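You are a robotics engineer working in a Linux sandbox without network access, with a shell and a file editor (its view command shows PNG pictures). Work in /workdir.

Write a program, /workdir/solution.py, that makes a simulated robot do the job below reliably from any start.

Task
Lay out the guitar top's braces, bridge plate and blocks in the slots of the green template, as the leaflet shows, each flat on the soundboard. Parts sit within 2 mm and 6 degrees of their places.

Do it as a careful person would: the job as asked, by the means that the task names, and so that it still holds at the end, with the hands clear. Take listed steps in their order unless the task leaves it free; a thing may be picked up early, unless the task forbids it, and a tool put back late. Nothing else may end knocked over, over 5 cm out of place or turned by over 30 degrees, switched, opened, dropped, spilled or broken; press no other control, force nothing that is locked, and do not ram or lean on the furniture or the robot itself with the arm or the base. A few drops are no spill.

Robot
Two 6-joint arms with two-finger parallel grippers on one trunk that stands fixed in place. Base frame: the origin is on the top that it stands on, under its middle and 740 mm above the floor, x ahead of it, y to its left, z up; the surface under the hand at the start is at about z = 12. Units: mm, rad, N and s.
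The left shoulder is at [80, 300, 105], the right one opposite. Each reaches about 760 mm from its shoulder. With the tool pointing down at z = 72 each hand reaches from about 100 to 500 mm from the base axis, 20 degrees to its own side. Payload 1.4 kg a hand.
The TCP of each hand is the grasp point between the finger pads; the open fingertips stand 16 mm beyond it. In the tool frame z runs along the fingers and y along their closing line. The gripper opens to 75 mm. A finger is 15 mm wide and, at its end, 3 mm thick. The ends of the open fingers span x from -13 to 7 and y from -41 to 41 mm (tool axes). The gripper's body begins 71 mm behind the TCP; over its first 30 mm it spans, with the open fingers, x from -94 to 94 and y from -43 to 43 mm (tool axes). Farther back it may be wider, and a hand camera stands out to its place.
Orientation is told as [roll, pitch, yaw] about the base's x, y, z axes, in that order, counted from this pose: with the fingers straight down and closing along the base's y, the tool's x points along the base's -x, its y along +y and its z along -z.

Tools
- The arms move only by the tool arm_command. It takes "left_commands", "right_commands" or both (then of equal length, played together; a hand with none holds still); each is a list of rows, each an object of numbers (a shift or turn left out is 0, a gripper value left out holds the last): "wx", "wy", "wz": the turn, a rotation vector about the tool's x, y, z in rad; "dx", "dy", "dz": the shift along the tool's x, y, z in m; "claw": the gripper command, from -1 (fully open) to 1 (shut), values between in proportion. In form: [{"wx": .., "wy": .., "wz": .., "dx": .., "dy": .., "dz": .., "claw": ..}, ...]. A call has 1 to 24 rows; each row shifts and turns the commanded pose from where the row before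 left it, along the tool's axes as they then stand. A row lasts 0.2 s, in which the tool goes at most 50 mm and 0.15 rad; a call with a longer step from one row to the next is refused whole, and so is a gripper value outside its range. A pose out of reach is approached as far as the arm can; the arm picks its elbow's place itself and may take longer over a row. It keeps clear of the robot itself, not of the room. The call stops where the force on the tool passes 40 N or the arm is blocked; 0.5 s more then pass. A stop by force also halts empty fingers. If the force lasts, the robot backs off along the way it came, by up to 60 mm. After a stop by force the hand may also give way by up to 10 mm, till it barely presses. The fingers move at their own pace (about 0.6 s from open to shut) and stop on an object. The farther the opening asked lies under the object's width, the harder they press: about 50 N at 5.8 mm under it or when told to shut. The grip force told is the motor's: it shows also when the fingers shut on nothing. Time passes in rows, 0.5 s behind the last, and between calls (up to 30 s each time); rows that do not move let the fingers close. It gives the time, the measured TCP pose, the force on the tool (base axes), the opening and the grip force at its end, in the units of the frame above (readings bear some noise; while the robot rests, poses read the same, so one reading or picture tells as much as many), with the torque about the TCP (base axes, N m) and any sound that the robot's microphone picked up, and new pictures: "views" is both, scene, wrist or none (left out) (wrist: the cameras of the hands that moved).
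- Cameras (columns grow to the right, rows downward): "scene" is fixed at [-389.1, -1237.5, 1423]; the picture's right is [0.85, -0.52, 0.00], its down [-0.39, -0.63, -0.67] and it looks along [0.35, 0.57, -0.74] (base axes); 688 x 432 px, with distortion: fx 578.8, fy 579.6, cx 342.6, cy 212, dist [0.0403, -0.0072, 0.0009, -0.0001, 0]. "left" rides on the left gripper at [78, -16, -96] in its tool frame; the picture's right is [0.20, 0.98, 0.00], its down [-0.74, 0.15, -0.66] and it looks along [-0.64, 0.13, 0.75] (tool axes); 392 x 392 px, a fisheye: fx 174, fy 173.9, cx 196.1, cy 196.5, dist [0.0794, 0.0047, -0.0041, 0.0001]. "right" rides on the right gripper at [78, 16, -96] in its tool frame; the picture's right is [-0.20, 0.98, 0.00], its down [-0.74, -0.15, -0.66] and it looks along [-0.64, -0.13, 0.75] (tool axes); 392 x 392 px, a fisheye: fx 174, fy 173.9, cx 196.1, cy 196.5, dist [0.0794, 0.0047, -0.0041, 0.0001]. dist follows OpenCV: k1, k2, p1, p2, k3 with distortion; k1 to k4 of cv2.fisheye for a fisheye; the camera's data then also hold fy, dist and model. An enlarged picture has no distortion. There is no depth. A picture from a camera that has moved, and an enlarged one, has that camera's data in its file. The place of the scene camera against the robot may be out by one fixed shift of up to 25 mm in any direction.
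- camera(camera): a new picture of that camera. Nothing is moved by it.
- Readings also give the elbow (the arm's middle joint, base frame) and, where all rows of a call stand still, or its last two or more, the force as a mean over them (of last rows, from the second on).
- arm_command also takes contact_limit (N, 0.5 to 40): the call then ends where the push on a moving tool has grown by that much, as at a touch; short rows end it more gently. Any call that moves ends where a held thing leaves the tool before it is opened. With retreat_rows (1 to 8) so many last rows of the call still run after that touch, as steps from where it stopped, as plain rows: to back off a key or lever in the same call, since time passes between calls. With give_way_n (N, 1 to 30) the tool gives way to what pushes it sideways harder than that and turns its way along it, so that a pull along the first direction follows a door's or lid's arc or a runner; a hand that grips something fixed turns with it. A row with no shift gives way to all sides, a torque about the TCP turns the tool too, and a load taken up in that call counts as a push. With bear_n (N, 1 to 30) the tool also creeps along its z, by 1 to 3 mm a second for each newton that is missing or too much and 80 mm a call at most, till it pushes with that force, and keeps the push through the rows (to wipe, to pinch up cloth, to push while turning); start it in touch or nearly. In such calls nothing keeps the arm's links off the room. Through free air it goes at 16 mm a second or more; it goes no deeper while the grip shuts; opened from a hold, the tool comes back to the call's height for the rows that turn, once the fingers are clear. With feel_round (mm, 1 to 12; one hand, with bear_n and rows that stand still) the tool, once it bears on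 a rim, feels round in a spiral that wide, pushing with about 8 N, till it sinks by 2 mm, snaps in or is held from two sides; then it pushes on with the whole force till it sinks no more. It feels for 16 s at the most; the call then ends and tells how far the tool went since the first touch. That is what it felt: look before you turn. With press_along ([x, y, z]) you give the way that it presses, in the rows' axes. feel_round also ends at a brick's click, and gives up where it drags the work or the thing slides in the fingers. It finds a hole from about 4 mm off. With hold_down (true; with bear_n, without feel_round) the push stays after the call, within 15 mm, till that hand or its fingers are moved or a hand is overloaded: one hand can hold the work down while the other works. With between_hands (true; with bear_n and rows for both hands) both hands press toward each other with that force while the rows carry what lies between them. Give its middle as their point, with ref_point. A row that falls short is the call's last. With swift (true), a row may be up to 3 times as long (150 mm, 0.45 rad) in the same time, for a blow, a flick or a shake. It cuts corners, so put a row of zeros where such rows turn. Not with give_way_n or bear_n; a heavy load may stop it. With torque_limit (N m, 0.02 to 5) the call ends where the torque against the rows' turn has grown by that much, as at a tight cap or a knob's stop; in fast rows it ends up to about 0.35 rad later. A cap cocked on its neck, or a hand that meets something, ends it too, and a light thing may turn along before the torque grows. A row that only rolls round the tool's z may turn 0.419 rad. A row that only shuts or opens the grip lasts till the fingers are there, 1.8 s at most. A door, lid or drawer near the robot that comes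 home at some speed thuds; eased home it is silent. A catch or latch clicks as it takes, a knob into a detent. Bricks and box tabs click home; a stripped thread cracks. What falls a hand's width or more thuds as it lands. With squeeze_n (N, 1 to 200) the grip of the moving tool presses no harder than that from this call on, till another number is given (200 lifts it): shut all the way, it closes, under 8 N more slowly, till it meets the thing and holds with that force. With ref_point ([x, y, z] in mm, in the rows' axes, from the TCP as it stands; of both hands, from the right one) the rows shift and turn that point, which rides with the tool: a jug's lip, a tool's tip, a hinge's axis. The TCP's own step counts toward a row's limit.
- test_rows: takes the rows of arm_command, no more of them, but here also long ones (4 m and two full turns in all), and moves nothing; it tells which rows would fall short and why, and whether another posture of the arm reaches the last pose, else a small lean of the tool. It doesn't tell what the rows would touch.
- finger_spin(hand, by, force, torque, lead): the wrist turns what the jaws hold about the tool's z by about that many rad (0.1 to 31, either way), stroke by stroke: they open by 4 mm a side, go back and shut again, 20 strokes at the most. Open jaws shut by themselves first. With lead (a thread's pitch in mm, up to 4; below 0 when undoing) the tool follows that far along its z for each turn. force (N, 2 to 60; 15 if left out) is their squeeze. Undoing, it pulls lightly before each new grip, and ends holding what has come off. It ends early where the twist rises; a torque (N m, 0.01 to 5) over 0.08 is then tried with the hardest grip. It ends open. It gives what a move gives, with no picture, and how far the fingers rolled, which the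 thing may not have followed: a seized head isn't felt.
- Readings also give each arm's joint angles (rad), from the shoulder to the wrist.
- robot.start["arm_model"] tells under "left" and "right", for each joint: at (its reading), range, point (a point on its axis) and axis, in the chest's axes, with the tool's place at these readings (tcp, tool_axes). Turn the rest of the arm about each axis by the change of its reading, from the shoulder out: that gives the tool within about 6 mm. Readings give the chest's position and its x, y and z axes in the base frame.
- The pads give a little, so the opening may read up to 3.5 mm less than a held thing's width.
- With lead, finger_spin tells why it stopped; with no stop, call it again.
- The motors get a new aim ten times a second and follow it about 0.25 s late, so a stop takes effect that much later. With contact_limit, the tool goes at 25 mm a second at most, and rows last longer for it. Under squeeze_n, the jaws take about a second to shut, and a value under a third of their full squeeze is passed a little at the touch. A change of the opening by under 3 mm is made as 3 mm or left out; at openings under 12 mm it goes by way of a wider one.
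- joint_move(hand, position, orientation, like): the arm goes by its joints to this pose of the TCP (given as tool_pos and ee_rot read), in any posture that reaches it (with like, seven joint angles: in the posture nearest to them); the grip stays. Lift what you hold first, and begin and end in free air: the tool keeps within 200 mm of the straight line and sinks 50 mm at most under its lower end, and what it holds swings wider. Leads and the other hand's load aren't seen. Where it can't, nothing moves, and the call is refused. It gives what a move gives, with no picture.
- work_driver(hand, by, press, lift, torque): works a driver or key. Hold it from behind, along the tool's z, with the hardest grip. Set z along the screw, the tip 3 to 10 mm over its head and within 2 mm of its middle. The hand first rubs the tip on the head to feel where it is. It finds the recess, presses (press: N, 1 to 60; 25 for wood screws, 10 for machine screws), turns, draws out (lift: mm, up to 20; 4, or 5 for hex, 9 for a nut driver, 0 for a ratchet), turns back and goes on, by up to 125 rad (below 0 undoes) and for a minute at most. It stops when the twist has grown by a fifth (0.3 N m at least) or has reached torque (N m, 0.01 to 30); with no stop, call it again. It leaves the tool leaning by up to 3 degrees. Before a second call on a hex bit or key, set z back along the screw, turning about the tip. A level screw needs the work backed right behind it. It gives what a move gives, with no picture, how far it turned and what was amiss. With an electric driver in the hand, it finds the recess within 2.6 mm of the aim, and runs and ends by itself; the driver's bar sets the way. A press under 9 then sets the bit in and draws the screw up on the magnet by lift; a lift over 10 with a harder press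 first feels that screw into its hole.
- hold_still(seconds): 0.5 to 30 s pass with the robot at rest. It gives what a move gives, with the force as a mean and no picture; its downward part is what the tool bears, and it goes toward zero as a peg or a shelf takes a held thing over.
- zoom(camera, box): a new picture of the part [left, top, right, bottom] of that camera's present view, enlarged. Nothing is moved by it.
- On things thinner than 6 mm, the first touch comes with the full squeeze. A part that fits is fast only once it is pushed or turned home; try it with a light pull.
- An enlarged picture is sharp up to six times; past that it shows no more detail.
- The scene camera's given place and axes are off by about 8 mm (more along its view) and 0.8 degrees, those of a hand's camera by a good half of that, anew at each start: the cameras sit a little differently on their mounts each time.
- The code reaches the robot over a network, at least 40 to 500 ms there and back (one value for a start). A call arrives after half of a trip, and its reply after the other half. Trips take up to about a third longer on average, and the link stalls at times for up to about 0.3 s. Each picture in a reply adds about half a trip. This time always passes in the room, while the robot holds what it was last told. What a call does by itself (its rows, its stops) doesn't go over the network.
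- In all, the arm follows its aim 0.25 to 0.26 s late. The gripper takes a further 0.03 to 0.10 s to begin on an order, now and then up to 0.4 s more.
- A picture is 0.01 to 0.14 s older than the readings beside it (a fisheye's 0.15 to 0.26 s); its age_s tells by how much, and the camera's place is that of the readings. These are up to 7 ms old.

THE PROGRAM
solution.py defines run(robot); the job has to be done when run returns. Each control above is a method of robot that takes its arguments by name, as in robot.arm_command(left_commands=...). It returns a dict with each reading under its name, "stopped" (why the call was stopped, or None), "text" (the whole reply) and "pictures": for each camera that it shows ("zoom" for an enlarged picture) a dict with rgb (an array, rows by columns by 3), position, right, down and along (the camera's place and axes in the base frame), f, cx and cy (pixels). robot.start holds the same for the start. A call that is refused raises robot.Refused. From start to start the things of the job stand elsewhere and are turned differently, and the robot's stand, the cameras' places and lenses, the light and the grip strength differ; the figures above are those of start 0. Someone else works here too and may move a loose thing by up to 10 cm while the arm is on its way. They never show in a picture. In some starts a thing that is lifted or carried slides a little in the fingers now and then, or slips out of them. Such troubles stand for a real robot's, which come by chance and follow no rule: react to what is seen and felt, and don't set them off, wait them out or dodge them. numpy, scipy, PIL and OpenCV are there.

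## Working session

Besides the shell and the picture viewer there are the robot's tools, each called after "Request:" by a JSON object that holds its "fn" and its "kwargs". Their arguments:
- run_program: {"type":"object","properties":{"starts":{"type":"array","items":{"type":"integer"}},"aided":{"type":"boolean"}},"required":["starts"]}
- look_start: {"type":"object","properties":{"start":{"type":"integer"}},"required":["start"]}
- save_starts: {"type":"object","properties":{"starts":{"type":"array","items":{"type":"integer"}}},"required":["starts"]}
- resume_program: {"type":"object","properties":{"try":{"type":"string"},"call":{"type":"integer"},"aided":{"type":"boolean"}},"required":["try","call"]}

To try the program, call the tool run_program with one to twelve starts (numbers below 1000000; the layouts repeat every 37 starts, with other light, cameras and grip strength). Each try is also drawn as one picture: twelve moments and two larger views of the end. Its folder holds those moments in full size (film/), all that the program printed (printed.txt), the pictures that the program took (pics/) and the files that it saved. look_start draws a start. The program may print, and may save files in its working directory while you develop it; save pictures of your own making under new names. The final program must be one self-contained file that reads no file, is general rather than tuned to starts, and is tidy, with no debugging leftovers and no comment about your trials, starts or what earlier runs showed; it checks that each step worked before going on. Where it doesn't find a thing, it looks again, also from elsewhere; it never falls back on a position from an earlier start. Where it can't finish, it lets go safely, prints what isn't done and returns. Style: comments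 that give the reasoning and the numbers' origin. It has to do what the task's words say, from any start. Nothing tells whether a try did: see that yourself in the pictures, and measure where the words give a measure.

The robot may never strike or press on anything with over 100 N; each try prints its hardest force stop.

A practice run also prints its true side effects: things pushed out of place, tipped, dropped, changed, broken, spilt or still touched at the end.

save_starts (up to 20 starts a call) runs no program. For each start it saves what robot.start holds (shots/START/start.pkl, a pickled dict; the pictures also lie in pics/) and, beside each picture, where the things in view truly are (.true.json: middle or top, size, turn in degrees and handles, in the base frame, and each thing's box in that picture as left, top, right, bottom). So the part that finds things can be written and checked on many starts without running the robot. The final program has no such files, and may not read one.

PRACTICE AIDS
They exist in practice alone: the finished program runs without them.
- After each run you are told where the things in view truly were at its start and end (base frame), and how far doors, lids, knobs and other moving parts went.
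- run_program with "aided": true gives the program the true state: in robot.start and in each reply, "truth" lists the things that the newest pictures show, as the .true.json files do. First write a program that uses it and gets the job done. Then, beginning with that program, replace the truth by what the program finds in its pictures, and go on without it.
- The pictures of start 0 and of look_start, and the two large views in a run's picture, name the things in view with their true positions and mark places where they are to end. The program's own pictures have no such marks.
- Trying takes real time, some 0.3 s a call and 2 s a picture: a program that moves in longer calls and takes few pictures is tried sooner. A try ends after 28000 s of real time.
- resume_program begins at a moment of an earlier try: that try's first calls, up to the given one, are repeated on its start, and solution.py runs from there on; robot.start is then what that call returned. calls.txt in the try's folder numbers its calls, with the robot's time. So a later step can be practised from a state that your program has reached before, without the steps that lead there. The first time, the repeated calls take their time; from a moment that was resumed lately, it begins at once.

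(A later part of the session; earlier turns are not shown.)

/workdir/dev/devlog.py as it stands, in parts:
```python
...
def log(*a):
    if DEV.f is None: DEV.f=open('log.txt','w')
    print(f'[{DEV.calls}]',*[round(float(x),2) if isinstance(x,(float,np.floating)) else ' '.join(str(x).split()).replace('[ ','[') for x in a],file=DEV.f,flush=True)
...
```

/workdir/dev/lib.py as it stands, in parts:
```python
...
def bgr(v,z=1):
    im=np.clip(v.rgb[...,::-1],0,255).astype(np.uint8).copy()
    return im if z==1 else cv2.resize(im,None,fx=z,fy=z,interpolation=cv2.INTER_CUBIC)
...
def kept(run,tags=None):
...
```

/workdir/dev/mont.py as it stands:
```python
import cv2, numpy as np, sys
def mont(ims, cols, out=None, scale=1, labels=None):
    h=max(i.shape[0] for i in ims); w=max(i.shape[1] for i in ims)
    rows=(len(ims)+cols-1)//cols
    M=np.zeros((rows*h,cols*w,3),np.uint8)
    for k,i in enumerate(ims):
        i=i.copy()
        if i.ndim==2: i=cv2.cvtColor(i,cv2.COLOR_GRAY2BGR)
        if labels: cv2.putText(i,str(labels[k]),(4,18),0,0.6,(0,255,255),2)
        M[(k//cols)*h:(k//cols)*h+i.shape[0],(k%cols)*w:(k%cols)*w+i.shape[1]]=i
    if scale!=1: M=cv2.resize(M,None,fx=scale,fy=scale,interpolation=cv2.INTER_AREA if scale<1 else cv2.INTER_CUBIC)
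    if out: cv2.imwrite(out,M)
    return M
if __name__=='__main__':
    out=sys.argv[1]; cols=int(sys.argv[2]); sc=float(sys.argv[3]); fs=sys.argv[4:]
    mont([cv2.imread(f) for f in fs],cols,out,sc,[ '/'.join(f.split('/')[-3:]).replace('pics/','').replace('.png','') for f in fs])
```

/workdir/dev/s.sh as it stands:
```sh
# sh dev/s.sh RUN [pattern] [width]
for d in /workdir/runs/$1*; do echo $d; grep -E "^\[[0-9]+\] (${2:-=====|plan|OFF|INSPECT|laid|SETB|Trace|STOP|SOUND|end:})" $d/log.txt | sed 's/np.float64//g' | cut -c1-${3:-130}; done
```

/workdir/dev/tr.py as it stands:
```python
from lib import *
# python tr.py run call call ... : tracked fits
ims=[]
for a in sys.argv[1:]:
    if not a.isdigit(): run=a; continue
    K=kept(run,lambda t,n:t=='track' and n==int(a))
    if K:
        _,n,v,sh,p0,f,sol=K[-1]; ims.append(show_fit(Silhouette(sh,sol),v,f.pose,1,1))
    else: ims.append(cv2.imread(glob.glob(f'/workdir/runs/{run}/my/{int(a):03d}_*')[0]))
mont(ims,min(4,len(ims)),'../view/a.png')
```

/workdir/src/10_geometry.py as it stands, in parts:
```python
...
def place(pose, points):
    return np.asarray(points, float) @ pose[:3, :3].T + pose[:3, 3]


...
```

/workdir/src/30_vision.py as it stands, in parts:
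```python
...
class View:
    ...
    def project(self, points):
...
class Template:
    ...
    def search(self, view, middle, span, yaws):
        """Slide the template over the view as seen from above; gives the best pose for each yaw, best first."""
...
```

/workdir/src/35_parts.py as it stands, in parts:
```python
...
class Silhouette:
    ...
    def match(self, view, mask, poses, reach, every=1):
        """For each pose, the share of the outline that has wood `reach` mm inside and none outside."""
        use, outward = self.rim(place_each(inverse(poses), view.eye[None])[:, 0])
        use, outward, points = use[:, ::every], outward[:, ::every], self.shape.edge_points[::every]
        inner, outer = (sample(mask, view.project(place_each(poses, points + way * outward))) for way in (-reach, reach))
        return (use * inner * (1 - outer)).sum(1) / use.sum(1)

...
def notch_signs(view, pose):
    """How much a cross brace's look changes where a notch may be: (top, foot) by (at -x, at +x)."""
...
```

```bash
cd /workdir; sh dev/s.sh 024 "plan|TRIAL|INSPECT|SETB|Trace|STOP|SOUND|end:" 100 | uniq -f1 | head -150
```

```text
/workdir/runs/024_start0
[119] plan relay flat brace inf 3.13 left False 0.0 [220. 110. 0. 0. 0. 9.9]
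[122] plan relay flat brace inf 3.19 left False 0.0 [240. 100. 0. 0. 0. -153.1]
[124] plan relay flat brace inf 3.12 left False 0.0 [260. 120. 0. 0. 0. -148.8]
[155] plan direct flat brace 0.16 left [-14.3 -0. 22.3 180. 8. -0. ]
[170] SETBACK the flat brace is not where it was
[186] plan direct flat brace 0.16 left [-14.3 -0. 22.3 180. 8. -0. ]
[212] TRIAL flat brace 1 [[0.3 0.1 -0.3] [0.3 0.8 0.4]] (1, 0.0, (-0.5))
[222] TRIAL flat brace -1 [[6.5 1.6 5.1] [6.5 2.7 2.8]] (3, 3.0, (4.5))
[232] TRIAL flat brace 1 [[-0.2 -0. -0.9] [-0.2 0.8 0.3]] (2, 0.0, (-0.5))
[242] TRIAL flat brace -1 [[-0.7 1.1 0.5] [-0.7 0.5 -1.8]] (1, 0.0, (0.5))
[243] SETBACK the left arm does not reach that far
[255] plan direct flat brace 0.16 left [-14.3 -0. 22.3 180. 8. -0. ]
[279] TRIAL flat brace 1 [[-4.7 -5.2 3.5] [-4.7 -4.1 5.1]] (2, 3.0, (4.5))
[289] TRIAL flat brace -1 [[5. 3.9 5.2] [5. 4.5 2.8]] (2, 3.0, (3.5))
[299] TRIAL flat brace 1 [[6.6 -0.1 2.6] [6.6 0.3 0.4]] (2, 0.0, (3.5))
[309] TRIAL flat brace -1 [[4.9 1. 4.3] [5. -0. -0.7]] (2, 0.0, (5.5))
[329] INSPECT flat brace [0.3 0.3 1. ]
[330] plan relay bridge plate inf 3.24 right False 0.02 [300. -620. 0. 0. 0. 30.5]
[347] SETBACK the fingers missed the bridge plate
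[356] plan relay bridge plate inf 3.25 right False 0.02 [320. -650. 0. 0. 0. -124.1]
[388] plan direct bridge plate 0.0 right [1. 0. 18. 180. 0. 180.]
[415] TRIAL bridge plate 1 [[0.1 0.3 2.7] [0.1 0.1 2.7]] (0, 2.0, (2.0))
[425] TRIAL bridge plate -1 [[4.4 1.4 4.8] [4.4 1.7 3.7]] (1, 3.0, (4.0))
[435] TRIAL bridge plate 1 [[0.3 0.1 3.1] [0.3 0.3 4. ]] (1, 2.0, (3.0))
[445] TRIAL bridge plate -1 [[6.8 1.7 4.7] [6.8 1.7 3.8]] (1, 3.0, (4.0))
[497] SETBACK the bridge plate does not go into its slot
[509] plan direct bridge plate 0.0 right [1. 0. 18. 180. 0. 180.]
[535] TRIAL bridge plate 1 [[0.3 -0.2 3.5] [0.3 0.1 2.7]] (0, 2.0, (3.0))
[545] TRIAL bridge plate -1 [[0.1 0.2 4.6] [0.1 -0.1 2.5]] (1, 2.0, (4.0))
[555] TRIAL bridge plate 1 [[0.3 0.3 5.1] [0.4 -0.1 2. ]] (2, 1.0, (4.0))
[565] TRIAL bridge plate -1 [[0.1 0.4 5.8] [0.2 -0.1 2.6]] (2, 1.0, (5.0))
[617] SETBACK the bridge plate does not go into its slot
[630] plan direct bridge plate 0.0 right [1. 0. 18. 180. 0. 180.]
[656] TRIAL bridge plate 1 [[0.1 0.4 2.7] [0.2 0.1 1. ]] (2, -1.0, (3.0))
[666] TRIAL bridge plate -1 [[0.6 0.5 4.2] [0.7 0.2 0.7]] (2, -1.0, (4.0))
[676] TRIAL bridge plate 1 [[0.3 0. 3.2] [0.3 0.3 1.3]] (1, 0.0, (3.0))
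[686] TRIAL bridge plate -1 [[0.5 0.4 4.3] [0.6 0.4 1.3]] (2, 0.0, (3.0))
[704] INSPECT bridge plate [0.1 0.2 1.2]
[705] plan direct lower cross brace 0.29 right [-21. 0. 22.5 180. 0. 180. ]
[731] TRIAL lower cross brace 1 [[6.4 1.2 4.5] [6.5 2.2 -0.9]] (0, 4.0, (4.0))
[741] TRIAL lower cross brace -1 [[5.3 1.7 3.5] [5.3 4.1 1. ]] (1, 3.0, (4.0))
[751] TRIAL lower cross brace 1 [[0.2 -0.2 -1.9] [0.2 -0.6 -1.9]] (0, 0.0, (0.0))
[761] TRIAL lower cross brace -1 [[-0.9 -0.6 -2.1] [-0.9 -0.3 -1.5]] (0, 0.0, (0.0))
[779] INSPECT lower cross brace [0.4 0.6 1.5]
[780] plan relay upper cross brace inf 3.77 right True 0.17 [230. -680. 0. 0. 0. 26.8]
[812] plan direct upper cross brace 0.17 right [-11.1 -0. 21.5 180. -10. -0. ]
[840] TRIAL upper cross brace 1 [[0.1 0.4 -0.6] [0.1 0.2 -1.5]] (1, 1.0, (2.0))
[850] TRIAL upper cross brace -1 [[-0.8 2.5 3.8] [-0.8 2.5 4.9]] (1, 4.0, (9.0))
[860] TRIAL upper cross brace 1 [[0.6 0.1 -0.4] [0.6 0. -3.8]] (1, 0.0, (0.0))
[870] TRIAL upper cross brace -1 [[0.7 2.2 3.5] [0.7 0.2 3. ]] (3, -1.0, (12.0))
[922] SETBACK the upper cross brace does not go into its slot
[939] plan direct upper cross brace 0.17 right [-11.1 -0. 21.5 180. -10. -0. ]
[963] TRIAL upper cross brace 1 [[-0.6 0.7 2.5] [-0.6 0.2 4.8]] (2, 0.0, (7.0))
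[973] TRIAL upper cross brace -1 [[1.8 0.3 5.4] [1.8 -0.1 2.2]] (2, 0.0, (7.0))
[983] TRIAL upper cross brace 1 [[-0.6 0.2 2.7] [-0.6 0.2 3.8]] (2, 0.0, (7.0))
[993] TRIAL upper cross brace -1 [[1.1 0.7 4. ] [1.1 -1. 4.9]] (1, 3.0, (5.0))
[1041] INSPECT upper cross brace [0.5 0.6 6.4]
[1044] INSPECT upper cross brace [0.8 0.8 6.8]
[1047] INSPECT upper cross brace [0.9 0.7 6.9]
[1048] plan direct upper cross brace 0.17 right [-11.1 -0. 21.5 180. -10. -0. ]
[1073] TRIAL upper cross brace 1 [[0.9 0.9 4.4] [1. 0.7 2.1]] (0, 3.0, (3.0))
[1083] TRIAL upper cross brace -1 [[4.9 3. 11.8] [4.9 2.5 6.2]] (2, 3.0, (16.0))
[1093] TRIAL upper cross brace 1 [[15.1 0.8 13.2] [15.5 2.7 -0.7]] (2, 4.0, (15.0))
[1103] TRIAL upper cross brace -1 [[5.3 3. 7.1] [5.3 0.4 4.2]] (4, -1.0, (18.0))
[1155] SETBACK the upper cross brace does not go into its slot
[1170] plan direct upper cross brace 0.17 right [-11.1 -0. 21.5 180. -10. -0. ]
[1194] TRIAL upper cross brace 1 [[-2.2 0.5 5.8] [-2.2 -0.1 10.1]] (4, -1.0, (18.0))
[1204] TRIAL upper cross brace -1 [[0.1 1.1 2. ] [0.1 -0.1 1.6]] (1, 0.0, (5.0))
[1214] TRIAL upper cross brace 1 [[-0.1 0.1 1.5] [-0.1 -0. 3.3]] (2, 0.0, (7.0))
[1224] TRIAL upper cross brace -1 [[-0.8 0.9 2.1] [-0.8 -1.6 4.5]] (1, 3.0, (5.0))
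[1242] INSPECT upper cross brace [0.8 0.4 7.9]
[1245] INSPECT upper cross brace [1.1 0.5 8.1]
[1248] INSPECT upper cross brace [1.2 0.2 7.9]
[1249] plan direct upper cross brace 0.17 right [-11.1 -0. 21.5 180. -10. -0. ]
[1274] TRIAL upper cross brace 1 [[-0.7 0.3 2.8] [-0.7 0.1 3.6]] (2, 0.0, (7.0))
[1284] TRIAL upper cross brace -1 [[1.5 0.9 3.6] [1.5 -1.5 5.2]] (1, 3.0, (5.0))
[1294] TRIAL upper cross brace 1 [[-0.3 0.8 2.3] [-0.3 -0.3 4. ]] (1, 0.0, (7.0))
[1304] TRIAL upper cross brace -1 [[2.4 2. 3.1] [2.4 1.2 4.1]] (0, 4.0, (4.0))
[1356] SETBACK the upper cross brace does not go into its slot
[1370] plan direct upper cross brace 0.17 right [-11.1 -0. 21.5 180. -10. -0. ]
[1394] TRIAL upper cross brace 1 [[-0.4 0.5 2.1] [-0.4 -0.4 2.5]] (1, 0.0, (5.0))
[1404] TRIAL upper cross brace -1 [[-0.1 2.5 2.4] [-0.1 1.3 4.4]] (0, 3.0, (4.0))
[1414] TRIAL upper cross brace 1 [[-1. 1.3 7.1] [-1. 3.1 9.6]] (3, 2.0, (17.0))
[1424] TRIAL upper cross brace -1 [[4.5 4.8 9.6] [4.5 3.1 6.9]] (3, 3.0, (16.0))
[1476] SETBACK the upper cross brace does not go into its slot
[1490] plan direct upper cross brace 0.17 right [-11.1 -0. 21.5 180. -10. -0. ]
[1513] TRIAL upper cross brace 1 [[-2.1 0.5 5.6] [-2. -0. 9.9]] (4, -1.0, (18.0))
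[1523] TRIAL upper cross brace -1 [[3.5 3.8 8.9] [3.5 0.5 5.6]] (4, -1.0, (18.0))
[1533] TRIAL upper cross brace 1 [[13.2 1.8 13.9] [13.5 4.1 0.3]] (2, 4.0, (15.0))
[1543] TRIAL upper cross brace -1 [[3.7 3.3 8.6] [3.7 0.5 4.7]] (4, -1.0, (19.0))
[1595] SETBACK the upper cross brace does not go into its slot
[1610] plan direct long finger brace 0.0 right [1. 0. 22. 180. 0. 180.]
[1636] TRIAL long finger brace 1 [[1.1 -0.2 0.7] [1.1 -0.2 0.3]] (2, 0.0, (1.0))
[1646] TRIAL long finger brace -1 [[-0.2 -0. 1.1] [-0.2 0.3 0.6]] (3, 0.0, (3.0))
[1656] TRIAL long finger brace 1 [[5.7 3.2 4. ] [5.7 3.1 2.9]] (1, 3.0, (4.0))
[1666] TRIAL long finger brace -1 [[0.9 -0.6 -0.7] [0.9 -0.4 -0.9]] (0, 0.0, (0.0))
[1718] SETBACK the long finger brace does not go into its slot
[1730] plan direct long finger brace 0.0 right [1. 0. 22. 180. 0. 180.]
[1756] SETBACK the long finger brace is not where it was
[1769] plan relay long finger brace inf 3.78 right False 0.98 [110. 120. 0. 0. 0. -9.]
[1804] plan direct long finger brace 0.0 right [1. -0. 22. 180. 0. -0.]
[1831] TRIAL long finger brace 1 [[-1. -0.4 -0.4] [-1. -0.3 -0.3]] (1, 0.0, (0.0))
[1841] TRIAL long finger brace -1 [[7.2 0.2 3.2] [7.3 0.1 1.1]] (3, 1.0, (4.0))
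[1851] TRIAL long finger brace 1 [[0.5 -0.4 -0.6] [0.5 -0.5 -0.8]] (1, 0.0, (0.0))
[1861] TRIAL long finger brace -1 [[6.9 0.5 3.1] [6.9 0.5 1.3]] (3, 1.0, (4.0))
[1893] SETBACK the long finger brace is not where it was
[1907] plan direct long finger brace 0.0 right [1. -0. 22. 180. 0. -0.]
[1932] TRIAL long finger brace 1 [[0.5 -0.4 -0.7] [0.5 -0.6 -0.6]] (1, 0.0, (0.0))
[1942] TRIAL long finger brace -1 [[9.5 1.4 3.9] [9.5 1.7 1.8]] (0, 4.0, (4.0))
[1952] TRIAL long finger brace 1 [[4.6 1.6 4.9] [4.6 1.5 3.8]] (3, 3.0, (7.0))
[1962] TRIAL long finger brace -1 [[1.3 -0.2 -0.4] [1.3 -0.1 -0.8]] (1, 0.0, (1.0))
[1990] INSPECT long finger brace [0.3 0.2 0.5]
[1991] plan direct short finger brace 0.09 right [2.2 -0. 22.9 180. 10. -0. ]
[2017] SETBACK the short finger brace is not where it was
[2030] plan direct short finger brace 0.09 right [2.2 -0. 22.9 180. 10. -0. ]
[2055] SETBACK the short finger brace is not where it was
[2068] plan direct short finger brace 0.09 right [2.2 -0. 22.9 180. 10. -0. ]
[2093] SETBACK the short finger brace is not where it was
[2106] plan direct short finger brace 0.09 right [2.2 -0. 22.9 180. 10. -0. ]
[2132] SETBACK the short finger brace is not where it was
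[2146] plan direct short finger brace 0.09 right [2.2 -0. 22.9 180. 10. -0. ]
[2172] SETBACK the short finger brace is not where it was
[2186] plan direct short finger brace 0.09 right [2.2 -0. 22.9 180. 10. -0. ]
[2212] SETBACK the short finger brace is not where it was
[2225] plan direct short finger brace 0.09 right [2.2 -0. 22.9 180. 10. -0. ]
[2252] SETBACK the short finger brace is not where it was
[2267] plan direct short finger brace 0.09 right [2.2 -0. 22.9 180. 10. -0. ]
[2292] SETBACK the short finger brace is not where it was
[2306] plan direct long finger brace 0.0 right [1. 0. 22. 180. 0. 180.]
[2332] TRIAL long finger brace 1 [[-0.4 -0.5 -0.9] [-0.4 -0.5 -1.3]] (0, 0.0, (0.0))
[2342] TRIAL long finger brace -1 [[7.7 2.1 3.4] [7.7 2.5 2. ]] (1, 3.0, (4.0))
[2352] TRIAL long finger brace 1 [[7.6 3.8 3.3] [7.7 3.9 1.5]] (1, 4.0, (4.0))
[2362] TRIAL long finger brace -1 [[4.3 3.3 2.7] [4.4 3.8 1.9]] (1, 3.0, (4.0))
[2380] INSPECT long finger brace [0.2 0.3 0.3]
[2381] plan direct short finger brace 0.0 right [1. -0. 22. 180. 0. -0.]
[2408] TRIAL short finger brace 1 [[-0.7 0.1 -1.1] [-0.7 -0. -1.1]] (0, 0.0, (0.0))
[2418] TRIAL short finger brace -1 [[1.6 -0.2 -0.9] [1.6 -0.3 -1. ]] (0, 0.0, (0.0))
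[2428] TRIAL short finger brace 1 [[-0.9 -0.1 -1. ] [-0.9 -0.2 -1. ]] (0, 0.0, (0.0))
[2438] TRIAL short finger brace -1 [[0.8 0.2 -1. ] [0.9 0.3 -1.4]] (0, 0.0, (0.0))
[2456] INSPECT short finger brace [0.8 0.8 1.2]
[2457] plan direct long tone bar 0.0 right [1. -0. 22.5 180. 0. -0. ]
[2482] TRIAL long tone bar 1 [[0.7 -0.2 0.1] [0.7 -0.1 -1.7]] (0, 0.0, (0.0))
[2492] TRIAL long tone bar -1 [[6.4 1.4 4.1] [6.5 1.2 1.8]] (0, 4.0, (4.0))
[2502] TRIAL long tone bar 1 [[0.7 0.3 -0.4] [0.7 0.1 -0.9]] (1, 0.0, (0.0))
[2512] TRIAL long tone bar -1 [[-0.4 -0.4 -0.4] [-0.4 -0.2 -0.6]] (1, 0.0, (1.0))
[2530] INSPECT long tone bar [0.2 0.2 0.6]
[2531] plan direct short tone bar 0.0 right [1. 0. 22.5 180. 0. 180. ]
[2559] TRIAL short tone bar 1 [[0.5 0.2 -0. ] [0.5 -0.3 -0.7]] (0, 0.0, (0.0))
[2569] TRIAL short tone bar -1 [[9.4 2.5 5. ] [9.4 3.1 1.8]] (1, 3.0, (4.0))
```

```bash
cd /workdir && cat > dev/trials.py <<'E'
import sys,re,glob
pat=sys.argv[2] if len(sys.argv)>2 else ''
for f in sorted(glob.glob(f'/workdir/runs/{sys.argv[1]}*/log.txt')):
    buf=[]
    for l in open(f):
        l=l.replace('np.float64','').strip(); m=re.match(r'\[(\d+)\] (\w+) (.*)',l)
        if not m: continue
        nums=lambda s:[float(x) for x in re.findall(r'-?\d+\.?\d*',s)]
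        if m[2] in('side','end','home','dip','touch'): v=nums(m[3]); buf.append(f"{m[2][0]}({v[0]:.1f} {v[1]:.1f} {v[2]:.1f}|{v[4]:.1f} {v[5]:.1f})F{v[6]:.0f},{v[7]:.0f},{v[8]:.0f}")
        elif m[2]=='TRIAL':
            v=nums(m[3]); name=re.match(r'[a-z ]+',m[3])[0]
            if re.search(pat,name): print(m[1],''.join(w[0] for w in name.split()),int(v[0]),' '.join(buf),'=>',v[1],v[2],int(v[-2]),int(v[-1]))
            buf=[]
        elif m[2]=='OFF': buf=[]
E
python dev/trials.py 024 "finger|tone" | head -64
```

```text
1636 lfb 1 s(-2.0 2.1 2.2|3.9 7.9)F3,-6,0 e(2.1 1.4 0.8|2.1 8.1)F-6,4,-1 h(0.5 -0.3 0.5|-0.3 0.2)F-4,3,5 => 1.1 -0.2 0 1
1646 lfb -1 s(-7.8 1.9 3.2|2.9 9.9)F-4,-7,2 e(3.2 -0.5 1.2|0.1 8.3)F-2,-0,-0 h(1.2 0.2 0.4|0.5 -0.3)F4,3,7 => -0.2 -0.0 0 3
1656 lfb 1 s(-2.9 7.3 1.0|8.7 6.9)F4,-5,-1 e(3.6 5.4 0.6|5.6 7.8)F-5,4,3 h(5.2 1.2 3.0|0.9 1.7)F-3,3,9 => 5.7 3.2 3 4
1666 lfb -1 s(-5.9 1.1 1.6|2.2 7.8)F-5,-7,-1 e(2.6 -0.7 1.1|0.2 8.1)F-8,-4,-1 h(1.2 -0.4 -0.8|-0.2 -1.1)F5,3,5 => 0.9 -0.6 0 0
1831 lfb 1 s(-1.6 1.5 0.7|3.5 6.3)F4,-7,0 e(1.0 1.5 -0.5|2.2 7.2)F-6,2,3 h(-0.9 -0.1 -1.1|-0.4 -0.7)F1,-0,4 s(-5.2 0.9 0.3|2.4 6.4)F-3,-4,-0 e(1.6 -0.7 0.5|0.1 7.8)F-2,0,-2 h(-0.0 -1.2 -1.1|-1.3 -1.1)F4,5,-1 => -1.0 -0.4 0 0
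1841 lfb -1 s(-2.4 1.6 1.6|2.8 7.2)F2,-5,0 e(7.1 0.6 2.3|1.4 8.4)F-6,3,-1 h(5.3 -0.3 1.9|-0.4 0.2)F-2,4,6 => 7.2 0.2 1 4
1851 lfb 1 s(-4.3 1.9 1.8|3.6 7.5)F-4,-5,-0 e(1.0 0.1 1.9|1.0 9.3)F-7,-2,1 h(0.5 -0.4 -1.1|-0.5 -1.3)F2,2,3 => 0.5 -0.4 0 0
1861 lfb -1 s(-2.6 1.4 -0.1|2.6 6.0)F5,-4,1 e(6.6 0.7 2.8|1.4 9.0)F-6,4,-0 h(5.4 0.0 2.0|0.2 0.4)F-3,4,6 => 6.9 0.5 1 4
1932 lfb 1 s(-2.8 2.1 1.4|3.2 7.3)F1,-3,-1 e(2.4 1.1 2.1|1.8 9.1)F-6,3,-0 h(0.8 -0.2 -1.1|0.2 -1.3)F-3,4,1 s(-4.1 2.4 0.7|3.8 6.4)F-5,-4,-0 e(0.9 0.1 -0.6|0.7 6.9)F-2,1,-2 h(0.2 0.4 -1.7|0.2 -1.5)F1,3,3 => 0.5 -0.4 0 0
1942 lfb -1 s(-2.5 2.0 0.9|3.2 6.7)F4,-5,1 e(8.0 1.5 2.5|2.4 8.5)F-6,4,-1 h(6.6 0.6 2.4|1.1 0.8)F-1,4,7 => 9.5 1.4 4 4
1952 lfb 1 s(-4.7 0.9 -0.3|2.4 5.4)F-5,-4,0 e(2.3 -0.4 1.2|0.2 8.4)F-4,-1,1 h(4.7 1.0 3.3|0.7 2.3)F3,4,9 => 4.6 1.6 3 7
1962 lfb -1 s(-4.7 1.0 1.8|2.3 7.8)F4,-3,5 e(2.2 0.7 0.3|1.3 7.1)F-7,4,0 h(1.0 -0.1 -0.9|0.2 -1.2)F-2,3,2 => 1.3 -0.2 0 1
2332 lfb 1 s(-4.3 2.0 1.0|3.5 6.8)F-3,-5,-1 e(1.4 -0.1 2.3|1.0 9.4)F-1,2,-2 h(0.5 -0.2 -0.5|-0.2 -0.5)F3,4,3 s(-3.9 1.8 1.2|3.2 7.2)F-1,-3,-0 e(0.9 -0.3 1.3|0.6 8.4)F1,3,-2 h(0.8 0.0 -0.3|-0.2 -0.2)F3,4,6 s(-4.8 1.0 1.5|2.5 7.1)F-2,-5,1 e(1.8 -0.6 2.3|0.1 9.0)F-6,-4,1 h(1.2 -0.8 -0.7|-1.0 -0.8)F4,3,3 s(-4.1 2.0 1.6|3.4 7.6)F-2,-4,1 e(1.0 -0.6 2.4|0.0 9.5)F-0,4,-2 h(0.2 -0.2 -0.5|-0.2 -0.7)F-1,1,7 s(-3.7 1.4 0.9|2.9 6.8)F-3,-5,0 e(1.3 -0.7 1.7|0.1 8.8)F-1,1,-3 h(0.9 -0.9 -1.6|-1.0 -1.4)F3,4,2 s(-3.6 1.9 1.1|3.4 6.9)F-3,-5,-1 e(1.6 -0.4 1.9|0.7 8.8)F-6,-3,2 h(0.5 -0.5 -1.2|-0.6 -1.1)F3,4,0 s(-4.6 1.5 1.2|3.0 7.0)F-3,-6,-0 e(6.4 -0.7 2.7|-0.0 8.8)F-2,-1,2 h(6.3 0.1 1.6|0.0 0.7)F4,5,5 s(-3.8 1.4 -0.1|2.8 5.6)F-3,-6,1 e(0.7 -0.5 1.5|0.4 8.7)F-4,-1,-2 h(0.3 -0.4 -1.7|-0.4 -1.5)F3,5,2 s(-5.9 1.0 0.6|2.6 6.4)F-2,-4,2 e(-0.0 -0.9 -0.3|-0.3 6.9)F-0,3,-1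 h(-0.2 -0.3 -1.5|-0.3 -1.7)F2,3,7 => -0.4 -0.5 0 0
2342 lfb -1 s(-3.3 7.8 2.4|8.7 7.9)F3,-3,5 e(4.7 3.5 2.5|4.3 9.3)F-4,2,-0 h(6.4 1.2 2.4|1.8 0.9)F5,3,18 => 7.7 2.1 3 4
2352 lfb 1 s(-3.9 3.9 2.0|5.4 7.8)F-2,-4,2 e(5.6 3.6 2.0|4.1 8.5)F0,1,-3 h(7.6 3.6 3.1|3.4 1.2)F-0,2,12 => 7.6 3.8 4 4
2362 lfb -1 s(-3.5 3.3 1.3|4.5 7.3)F1,-3,3 e(5.1 4.2 1.4|4.7 8.3)F-3,1,1 h(3.2 2.6 1.7|3.1 0.8)F4,4,17 => 4.3 3.3 3 4
2408 sfb 1 s(-2.4 1.3 0.6|3.4 6.6)F1,-6,-2 e(0.6 1.1 1.1|2.0 8.2)F-5,1,0 h(-0.3 -0.1 -1.1|-0.1 -1.2)F-3,2,7 => -0.7 0.1 0 0
2418 sfb -1 s(-3.3 0.7 1.0|1.6 6.9)F-1,-6,-1 e(3.0 -0.4 1.5|0.2 8.4)F-6,-1,-2 h(2.0 -0.5 -1.2|-0.6 -1.3)F3,2,5 => 1.6 -0.2 0 0
2428 sfb 1 s(-1.9 1.2 -0.7|3.1 5.0)F1,-6,-0 e(0.9 1.1 1.2|1.8 8.3)F-4,2,0 h(-0.5 0.0 -1.3|-0.1 -1.3)F-2,2,10 => -0.9 -0.1 0 0
2438 sfb -1 s(-3.6 0.7 0.5|1.5 6.2)F-1,-6,0 e(2.6 -0.4 1.1|0.3 8.1)F-5,-1,-0 h(1.6 -0.0 -1.3|0.1 -1.6)F2,1,9 => 0.8 0.2 0 0
2482 ltb 1 s(-5.1 1.2 0.3|5.2 12.9)F-4,-3,1 e(2.6 -0.5 -1.2|1.0 15.5)F-7,-1,2 h(2.4 -0.3 -0.6|-1.1 -1.9)F2,1,3 => 0.7 -0.2 0 0
2492 ltb -1 s(-1.4 1.7 0.3|6.3 12.0)F4,-2,2 e(5.6 1.1 0.7|3.2 14.6)F-4,3,-1 h(5.4 -0.1 3.8|0.9 -0.6)F2,2,15 => 6.4 1.4 4 4
2502 ltb 1 s(-4.8 1.6 1.2|7.3 13.6)F-2,-3,2 e(1.8 -0.6 -0.3|1.9 16.8)F-6,-1,4 h(1.4 -0.1 -0.6|-0.7 -1.8)F4,2,3 => 0.7 0.3 0 0
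2512 ltb -1 s(-2.0 2.4 2.1|6.2 14.0)F4,-3,1 e(1.3 0.6 1.5|3.1 18.4)F-5,2,2 h(-0.4 -0.7 -1.1|-0.0 -0.9)F-3,2,1 => -0.4 -0.4 0 1
2559 stb 1 s(-2.0 1.8 2.1|6.4 14.2)F1,-3,3 e(1.4 1.5 0.4|3.2 17.2)F-6,3,2 h(0.0 -0.1 -0.9|-0.7 -0.5)F-1,1,6 => 0.5 0.2 0 0
2569 stb -1 s(-4.7 2.6 2.8|5.8 15.3)F-3,-5,0 e(8.9 1.8 1.9|3.3 14.4)F-5,-2,-1 h(8.1 3.2 3.9|3.0 -0.2)F5,1,15 => 9.4 2.5 3 4
2579 stb 1 s(-3.2 2.0 0.9|6.9 14.1)F2,-5,0 e(0.7 1.6 -0.5|3.1 16.0)F-6,3,1 h(-0.2 0.0 -1.2|-0.5 -1.1)F-3,2,6 => 0.3 0.3 0 0
2589 stb -1 s(-4.3 2.9 2.2|5.8 14.6)F4,-1,4 e(9.1 3.5 1.4|4.9 13.8)F-2,-1,1 h(8.1 4.8 4.4|5.2 -0.0)F4,2,10 => 9.1 3.5 3 4
1475 lfb 1 s(-3.4 0.5 2.5|2.0 7.8)F-3,-5,3 e(0.8 0.1 0.1|1.2 7.4)F-2,-0,-0 h(-0.2 0.1 -0.4|0.2 -0.5)F3,4,2 => 0.3 -0.4 0 0
1485 lfb -1 s(-1.3 -1.9 3.6|-0.3 9.2)F3,-5,4 e(5.9 1.3 4.8|2.0 11.5)F-3,1,1 h(3.0 -1.1 3.5|-1.3 3.0)F-3,5,7 => 1.6 0.8 2 4
1495 lfb 1 s(-3.3 0.6 2.5|1.9 7.8)F-3,-4,2 e(2.0 -0.4 1.6|0.6 8.9)F-2,1,-0 h(0.7 -0.3 -0.4|-0.4 -0.9)F2,5,2 => 0.2 -0.4 0 0
1505 lfb -1 s(-3.9 1.5 1.5|2.8 7.9)F3,-5,0 e(5.2 3.5 3.0|4.2 9.6)F-5,4,-1 h(3.9 1.6 2.9|1.7 2.2)F-0,5,10 => 5.2 2.3 3 4
1864 lfb 1 s(-4.5 1.6 1.3|3.0 7.1)F-2,-7,0 e(2.2 0.4 2.0|1.4 8.6)F-1,4,-0 h(0.4 -0.5 -0.6|-0.4 -0.7)F2,6,1 s(-4.7 0.7 1.0|2.2 6.7)F-2,-6,-1 e(3.0 0.2 2.3|1.2 8.9)F1,6,-0 h(2.0 0.2 0.6|0.2 0.2)F2,5,7 s(-5.5 1.0 1.0|2.4 7.0)F-2,-7,-1 e(1.8 -0.2 2.1|0.8 9.1)F-1,5,-2 h(0.8 -0.3 -1.0|-0.2 -1.0)F3,5,3 s(-4.3 0.9 0.6|2.3 6.5)F-1,-6,0 e(2.2 -0.6 2.0|0.4 8.8)F-1,4,1 h(0.5 -0.6 -2.2|-0.6 -2.2)F3,5,1 s(-3.8 1.3 2.3|2.5 8.1)F-1,-5,0 e(5.4 0.5 1.9|1.2 8.4)F0,6,1 h(3.9 1.1 1.0|0.9 0.6)F2,5,7 s(-2.7 3.0 1.4|4.1 7.1)F0,-3,6 e(1.8 0.5 1.4|1.2 8.4)F-1,4,1 h(1.0 1.5 0.8|1.3 0.9)F3,5,10 s(-3.8 1.1 0.9|2.4 6.8)F-2,-6,1 e(4.7 -1.1 2.0|-0.2 8.6)F-1,-1,4 h(3.8 -0.4 1.2|-0.4 0.9)F2,6,7 s(-4.2 1.0 0.1|2.6 6.5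)F2,-5,-1 e(1.5 1.5 2.5|1.9 10.5)F-2,-1,1 h(-0.3 -0.4 -1.4|-0.6 -1.1)F2,1,9 => -0.6 0.1 0 0
1874 lfb -1 s(-3.2 1.4 -0.1|2.5 5.6)F-2,-4,1 e(2.0 -0.5 0.1|0.0 7.1)F-3,-1,-2 h(1.7 -0.5 -0.5|-0.5 -0.7)F1,2,6 => 1.7 -0.2 0 0
1884 lfb 1 s(-4.2 1.0 -0.1|2.6 6.1)F1,-4,-1 e(3.0 1.4 2.2|2.0 9.6)F-3,1,4 h(2.6 -0.2 1.5|-0.2 1.2)F2,1,21 => 2.3 1.1 3 4
1894 lfb -1 s(-3.5 1.6 1.2|2.9 6.6)F-2,-4,2 e(2.5 -0.1 -0.0|0.7 7.2)F-5,-2,-3 h(1.4 -0.6 -1.1|-0.3 -1.6)F2,2,9 => 1.8 -0.3 0 0
1941 sfb 1 s(-4.8 1.3 2.3|2.7 8.1)F-0,-2,4 e(3.8 0.3 2.6|0.7 9.3)F-4,1,7 h(2.4 -0.7 0.1|-1.1 -0.2)F3,2,5 => 2.6 0.4 0 4
1951 sfb -1 s(-2.6 2.0 1.7|3.0 7.5)F3,-4,2 e(2.5 0.0 2.5|0.7 9.2)F-5,1,-1 h(1.8 -0.2 -0.4|0.1 -0.7)F-0,0,8 => 2.7 -0.1 -1 2
1961 sfb 1 s(-4.5 7.3 0.8|8.4 7.1)F-1,-0,6 e(8.1 0.7 0.7|1.4 6.8)F-4,1,3 h(9.1 1.1 2.5|0.7 1.2)F-2,1,13 => 9.3 1.5 4 4
1971 sfb -1 s(-3.6 2.9 1.3|3.9 6.9)F2,-2,5 e(3.8 2.2 1.8|2.8 8.1)F-4,1,-0 h(4.7 2.1 1.4|2.3 0.6)F3,2,18 => 5.6 3.3 4 4
2064 sfb 1 s(-4.2 0.6 0.9|2.1 6.7)F-1,-1,2 e(0.4 -0.7 1.2|-0.2 8.3)F-6,1,2 h(-0.0 -1.5 -0.7|-1.4 -0.6)F2,-0,4 => -0.8 -0.7 0 0
2114 sfb 1 s(-4.7 1.3 0.1|2.4 6.1)F-3,-4,3 e(1.5 -0.2 1.3|0.3 8.1)F-2,0,1 h(0.9 -0.6 -1.3|-0.4 -1.5)F2,1,11 s(-3.1 0.9 1.0|2.2 6.7)F2,-3,-0 e(3.9 0.9 2.5|1.6 9.2)F-5,-1,4 h(3.8 0.7 1.3|0.4 0.8)F1,2,19 => 2.9 1.0 4 4
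2124 sfb -1 s(-2.2 2.1 -0.4|3.1 5.4)F3,-3,2 e(6.9 1.9 1.5|2.4 7.5)F-3,1,-1 h(6.1 1.7 1.2|1.8 0.2)F0,2,16 => 8.3 1.9 3 4
2134 sfb 1 s(-4.2 4.8 0.9|6.0 6.8)F1,-1,3 e(8.7 2.7 1.8|3.2 7.8)F-4,0,1 h(6.3 2.2 1.2|2.0 0.4)F2,2,14 => 6.3 1.7 3 4
2144 sfb -1 s(-2.3 6.7 0.5|7.8 6.3)F-2,-3,2 e(7.2 1.5 2.0|2.1 8.0)F-4,1,-1 h(3.5 1.7 0.9|1.9 0.3)F1,2,16 => 4.7 3.1 3 4
2205 sfb 1 s(-4.1 0.7 1.3|2.4 7.1)F-2,-2,7 e(0.7 0.3 1.0|1.1 8.0)F-5,-0,-1 h(0.9 -0.5 0.4|-0.5 0.4)F-3,2,13 => 0.7 -0.6 0 0
2215 sfb -1 s(-3.2 0.8 0.7|1.7 6.6)F-1,-5,1 e(0.6 -0.3 3.1|0.2 10.0)F-4,-0,0 h(-0.5 -0.8 0.2|-0.8 0.2)F1,1,14 => 0.6 -0.5 0 0
2225 sfb 1 s(-4.1 -0.1 1.8|1.6 7.5)F0,-1,9 e(1.0 -0.1 1.8|0.7 8.8)F-3,1,1 h(0.9 -0.7 0.0|-0.8 -0.1)F-3,1,14 => 0.2 -0.7 0 0
2235 sfb -1 s(-3.0 1.7 1.4|2.8 7.3)F-1,-4,3 e(0.5 0.1 2.5|0.6 9.3)F-5,1,0 h(0.0 -0.6 0.4|-0.3 0.4)F3,0,13 => 0.9 -0.5 0 0
2287 ltb 1 s(-2.2 1.5 1.1|6.3 14.1)F1,-6,0 e(3.3 2.1 0.9|4.5 16.0)F-4,4,4 h(1.0 -0.3 -1.4|-0.3 -2.2)F-2,3,4 => -0.0 -0.1 0 0
2297 ltb -1 s(-6.0 3.9 0.5|8.0 13.7)F-3,-5,0 e(6.4 2.1 0.6|3.3 14.4)F-1,1,-1 h(5.4 2.0 3.3|2.3 -0.5)F2,1,12 => 6.7 1.5 3 4
2307 ltb 1 s(-2.2 5.8 0.9|9.1 13.7)F2,-4,-1 e(9.0 3.2 1.1|4.2 13.6)F-3,3,1 h(6.9 0.7 3.2|1.1 -1.4)F1,3,12 => 6.6 1.9 3 4
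2317 ltb -1 s(-4.7 8.0 0.9|10.9 13.6)F-2,-5,-1 e(8.7 2.4 1.1|3.4 14.8)F-0,2,0 h(5.9 1.8 2.4|1.8 -1.0)F2,2,10 => 6.8 1.2 3 4
2378 ltb 1 s(-0.3 5.0 2.7|7.2 13.9)F3,-4,-1 e(7.6 2.9 1.2|3.5 14.5)F-2,1,-1 h(5.8 1.6 4.7|1.6 0.8)F-1,3,11 => 7.1 2.3 3 4
2388 ltb -1 s(-4.3 5.6 1.6|9.1 14.0)F-3,-4,0 e(9.0 2.3 0.9|3.4 13.2)F-2,-1,-1 h(6.2 2.5 4.3|2.9 -0.6)F4,1,14 => 6.7 2.2 3 4
2398 ltb 1 s(-2.3 7.9 1.4|10.2 13.3)F3,-5,-2 e(8.4 3.3 0.5|4.4 13.5)F-4,4,0 h(6.5 1.1 4.9|0.9 -0.2)F-0,3,8 => 7.4 1.5 3 4
2408 ltb -1 s(-4.7 4.9 1.1|8.5 14.0)F-4,-4,3 e(7.4 2.6 0.6|3.9 14.2)F-3,-3,-1 h(5.9 2.4 3.7|2.6 0.3)F5,1,12 => 6.7 1.4 3 4
2501 ltb 1 s(-5.2 1.0 1.4|5.7 13.2)F-3,-4,2 e(1.5 -0.6 -1.0|1.5 15.8)F-4,-3,-2 h(1.0 -0.6 -1.3|-0.7 -1.5)F1,4,5 => 0.7 -0.2 0 0
2511 ltb -1 s(-3.8 0.8 0.7|5.8 13.1)F3,-4,2 e(1.7 1.5 0.7|3.6 18.2)F-6,2,1 h(-1.3 -0.7 -0.8|-0.1 0.1)F0,1,0 => -0.4 0.7 0 0
2521 ltb 1 s(-3.8 1.1 1.7|5.3 13.5)F-3,-4,2 e(1.5 -0.4 -0.2|1.4 16.6)F-6,-1,2 h(0.7 0.2 -1.5|0.2 -1.7)F4,2,3 => 0.7 -0.1 0 0
2531 ltb -1 s(-3.2 2.1 0.3|6.0 12.5)F3,-4,2 e(1.8 2.5 0.6|4.4 17.7)F-6,3,-0 h(0.0 -0.0 -1.9|0.4 -1.3)F-1,4,5 => -0.6 -0.5 0 0
2576 stb 1 s(-2.7 1.0 0.1|4.3 12.6)F2,-6,1 e(1.5 1.5 -0.5|2.5 15.2)F-5,5,-0 h(-0.4 -0.4 -1.5|-0.9 -1.0)F-1,3,6 => 0.0 0.2 0 0
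2586 stb -1 s(-5.0 2.1 0.9|4.9 12.5)F-2,-6,1 e(1.2 -1.0 -1.4|0.4 14.5)F3,6,1 h(0.7 0.0 -0.9|-0.1 -2.1)F2,4,6 => 1.5 -0.4 0 0
2596 stb 1 s(-2.1 1.7 0.7|5.2 13.0)F3,-6,-0 e(1.9 2.3 -1.0|3.4 15.6)F-6,3,1 h(0.0 -0.1 -1.3|-0.6 -1.3)F-2,5,8 => -0.2 0.3 0 0
```

```bash
cd /workdir && python dev/trials.py 024 "upper" | awk 'length<150' | head -22; cd dev; rm -f ../view/a.png; python - <<'E'
from lib import *
ims=[]
for r in ('024_start0','024_start7'):
    K=kept(r,['notch'])
    for _,n,v,pose in K[:4]:
        s=notch_signs(v,pose); e=np.unravel_index(s.argmax(),(2,2))[1]
        c=v.project(place(pose,((-40,40)[e],0,8))); im=cv2.getRectSubPix(bgr(v),(98,98),tuple(c)); ims.append(cv2.resize(im,None,fx=4,fy=4,interpolation=cv2.INTER_CUBIC))
mont(ims,4,'../view/a.png')
E
```

```text
840 ucb 1 s(-5.0 1.5 1.9|2.7 16.3)F-0,-5,0 e(1.9 -0.7 -0.4|1.2 18.7)F-8,0,4 h(-0.1 0.3 -1.4|-0.5 -0.5)F3,2,0 => 0.1 0.4 1 2
850 ucb -1 s(-1.2 1.0 2.9|4.5 14.1)F2,-4,0 e(2.7 1.7 1.7|2.9 20.9)F-6,3,-1 h(-1.7 2.6 2.7|2.3 4.5)F3,3,14 => -0.8 2.5 4 9
860 ucb 1 s(-3.9 0.7 2.1|2.5 15.0)F-2,-5,-1 e(1.2 0.2 -0.6|0.4 17.8)F-8,-0,4 h(-0.1 0.6 -1.8|-1.1 -2.4)F3,2,1 => 0.6 0.1 0 0
870 ucb -1 s(-1.6 0.6 2.0|4.6 12.5)F3,-6,1 e(2.8 2.2 0.4|3.1 19.1)F-4,2,-2 h(-0.9 1.7 1.5|0.2 3.2)F3,2,13 => 0.7 2.2 -1 12
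963 ucb 1 s(-4.5 1.5 1.3|3.6 14.1)F-3,-4,1 e(0.4 0.2 -2.8|1.4 16.5)F-8,-1,3 h(0.3 1.2 2.7|0.3 2.6)F-3,1,17 => -0.6 0.7 0 7
973 ucb -1 s(-1.4 2.9 2.5|2.5 12.8)F2,-5,3 e(3.3 1.1 0.8|2.4 17.3)F-3,1,0 h(0.7 0.4 3.7|0.3 1.0)F4,3,16 => 1.8 0.3 0 7
983 ucb 1 s(-3.5 0.2 2.0|4.5 14.2)F-3,-5,0 e(-0.4 -1.0 -4.6|0.3 17.5)F-2,1,0 h(0.4 0.6 2.2|-0.4 2.2)F-2,3,15 => -0.6 0.2 0 7
993 ucb -1 s(-0.8 2.1 2.5|3.0 12.7)F4,-6,3 e(4.1 0.8 0.4|1.5 18.1)F-5,2,-0 h(1.6 0.4 3.3|-0.4 2.1)F3,3,18 => 1.1 0.7 3 5
1073 ucb 1 s(-2.1 2.7 1.9|10.3 12.5)F-4,-3,2 e(0.5 0.0 -4.2|1.3 17.3)F-7,-1,3 h(1.4 1.4 3.0|0.0 2.1)F-3,2,14 => 0.9 0.9 3 3
1083 ucb -1 s(-5.6 2.6 2.1|6.8 15.4)F3,-4,4 e(4.6 3.7 1.8|4.6 17.4)F-4,2,2 h(1.7 3.0 7.1|3.0 4.5)F8,3,25 => 4.9 3.0 3 16
1093 ucb 1 s(-2.5 2.7 2.2|8.1 13.8)F-4,-2,6 e(10.8 2.4 2.6|3.9 13.5)F-3,-1,4 h(17.4 0.6 14.7|3.8 -5.0)F3,2,9 => 15.1 0.8 4 15
1103 ucb -1 s(-5.0 7.1 0.6|9.8 14.5)F3,-2,1 e(7.4 1.7 0.6|3.3 14.6)F-4,2,-1 h(4.4 2.6 5.9|2.0 1.2)F7,3,20 => 5.3 3.0 -1 18
1194 ucb 1 s(-4.4 -0.1 2.3|2.5 15.1)F-2,-3,7 e(1.7 -0.9 -0.6|-0.3 18.3)F-8,-0,8 h(2.8 -0.1 7.2|-1.0 3.8)F-5,2,22 => -2.2 0.5 -1 18
1204 ucb -1 s(-2.5 1.1 2.9|3.1 13.7)F2,-4,6 e(5.7 2.4 1.2|2.5 15.9)F-4,1,1 h(2.6 0.8 2.9|0.5 -0.4)F3,3,13 => 0.1 1.1 0 5
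1214 ucb 1 s(-3.3 1.4 1.9|3.3 14.7)F-0,-3,-0 e(0.4 -0.7 -5.1|1.0 17.3)F-5,1,3 h(0.9 0.6 1.0|-0.8 2.0)F-4,2,14 => -0.1 0.1 0 7
1224 ucb -1 s(-1.4 0.7 1.5|2.5 12.0)F3,-5,2 e(3.9 0.8 0.9|1.7 16.9)F-4,1,0 h(-0.4 0.1 2.3|-0.4 1.9)F4,2,17 => -0.8 0.9 3 5
1274 ucb 1 s(-7.0 1.8 0.5|6.2 15.2)F-4,-4,2 e(0.0 -0.1 -1.4|1.8 17.2)F-7,-2,2 h(0.2 0.5 2.7|-0.1 1.5)F-2,2,12 => -0.7 0.3 0 7
1284 ucb -1 s(-0.5 0.6 2.0|2.6 12.7)F2,-4,2 e(4.7 0.2 1.7|1.6 19.3)F-5,2,0 h(1.6 -1.0 3.7|-1.3 3.4)F5,3,14 => 1.5 0.9 3 5
1294 ucb 1 s(-4.7 1.9 1.7|4.7 14.4)F-3,-4,1 e(-0.0 0.2 -2.4|1.2 17.2)F-5,-0,2 h(0.1 1.2 2.2|0.4 2.2)F-0,3,12 => -0.3 0.8 0 7
1304 ucb -1 s(-0.4 6.5 1.0|10.0 11.8)F3,-2,0 e(8.4 1.8 1.2|3.2 14.5)F-5,2,-2 h(2.7 0.2 3.8|1.3 1.6)F3,2,16 => 2.4 2.0 4 4
1394 ucb 1 s(-5.6 2.1 1.6|4.9 15.5)F-3,-4,4 e(0.6 -0.3 -2.8|1.2 17.5)F-8,-1,2 h(0.8 0.6 2.1|0.3 1.3)F-1,2,11 => -0.4 0.5 0 5
1404 ucb -1 s(-2.2 0.7 2.9|4.6 14.9)F2,-4,6 e(6.1 1.7 1.9|2.9 16.6)F-3,2,-1 h(0.6 2.0 2.6|1.5 2.0)F4,3,15 => -0.1 2.5 3 4
```

View /workdir/view/a.png

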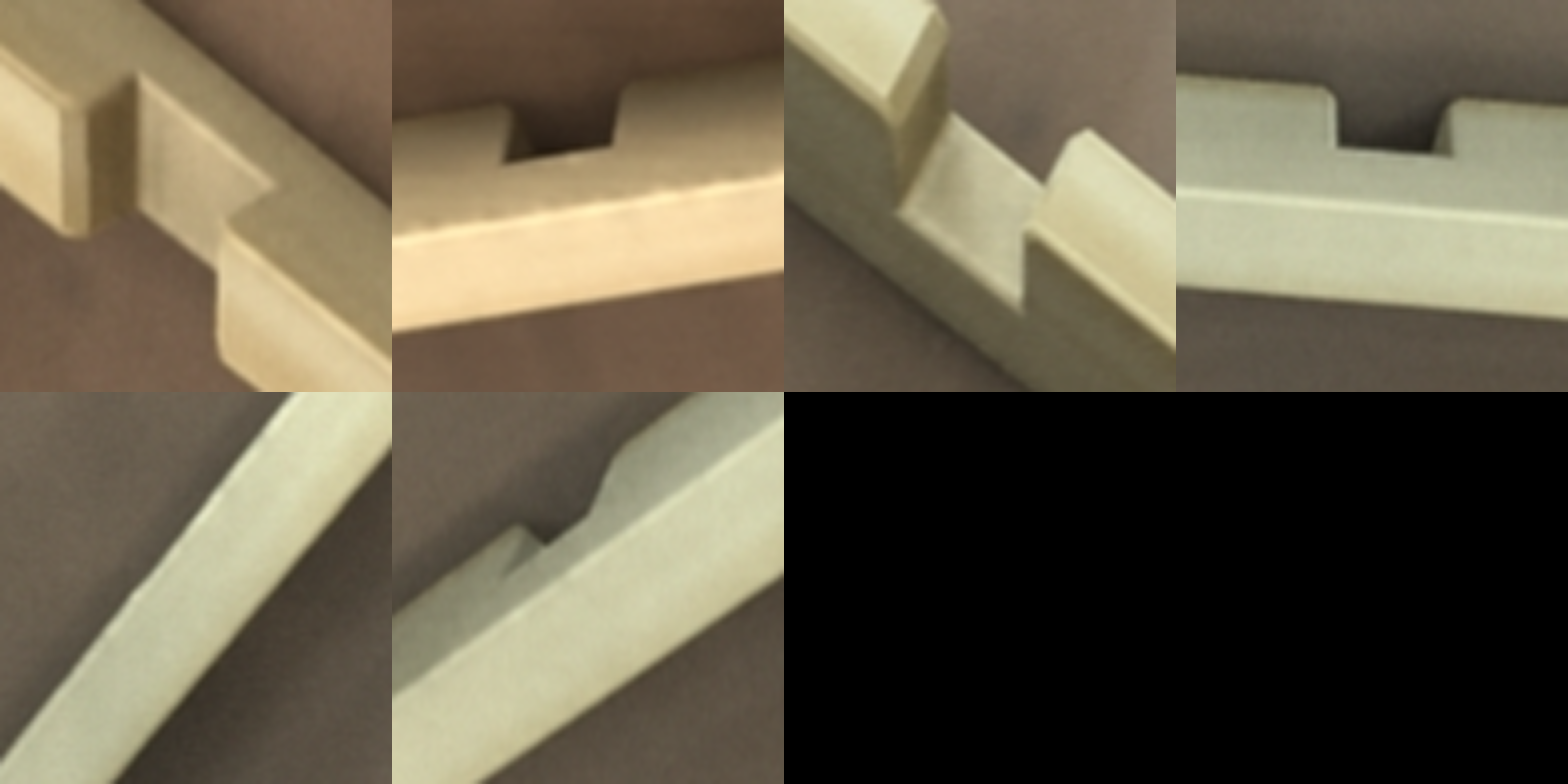

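```bash
cd /workdir/dev; ls ../runs/024_start0/pics | head -4; rm -f ../view/a.png; python tr.py 024_start0 1039 1042 1240 1243 170 2017 2055 1756; sh s.sh 024 "SETB|STOP|stop" 100 | sed 's/^\[[0-9]*\]//' | sort | uniq -c | sort -rn | head -20; du -sh ../runs
```

```text
000_left.json
000_left.png
000_right.json
000_right.png
     16  SETBACK the short finger brace is not where it was
      7  SETBACK the upper cross brace does not go into its slot
      5  SETBACK the neck block is not where it was
      4  SETBACK the bridge plate is not where it was
      3  SETBACK the right arm was stopped: row 1 (row 1: the arm would meet the robot's body; short b
      3  SETBACK the fingers missed the transverse bar
      3  SETBACK the bridge plate does not go into its slot
      2  SETBACK the long finger brace is not where it was
      2  SETBACK the fingers missed the bridge plate
      2  SETBACK the end block is not where it was
      1 /workdir/runs/024_start7
      1 /workdir/runs/024_start0
      1  stop stopped in row 8 (right hand): the force on the tool passed its limit at 40 N (the readi
      1  stop stopped in row 3 (right hand): the held thing left the tool; the commanded pose is now th
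      1  stop row 2 (row 2: the arm would meet the robot's body; short by 4.0 mm and 0.0 rad)
      1  stop row 1 (row 1: the arm would meet the robot's body; short by 6.0 mm and 0.0 rad)
      1  stop row 1 (row 1: the arm would meet the robot's body; short by 4.0 mm and 0.017 rad)
      1  stop row 1 (row 1: the arm would meet the robot's body; short by 4.0 mm and 0.0 rad)
      1  STOPPED stopped in row 8 (right hand): the force on the tool passed its limit at 40 N (the re
      1  STOPPED stopped in row 3 (right hand): the held thing left the tool; the commanded pose is now
3.0G	../runsTraceback (most recent call last):
  File "/workdir/dev/tr.py", line 9, in <module>
    else: ims.append(cv2.imread(glob.glob(f'/workdir/runs/{run}/my/{int(a):03d}_*')[0]))
                                ~~~~~~~~~~~~~~~~~~~~~~~~~~~~~~~~~~~~~~~~~~~~~~~~~~~^^^
IndexError: list index out of range
```

View /workdir/view/a.png

```text
The path /workdir/view/a.png does not exist. Please provide a valid path.
```

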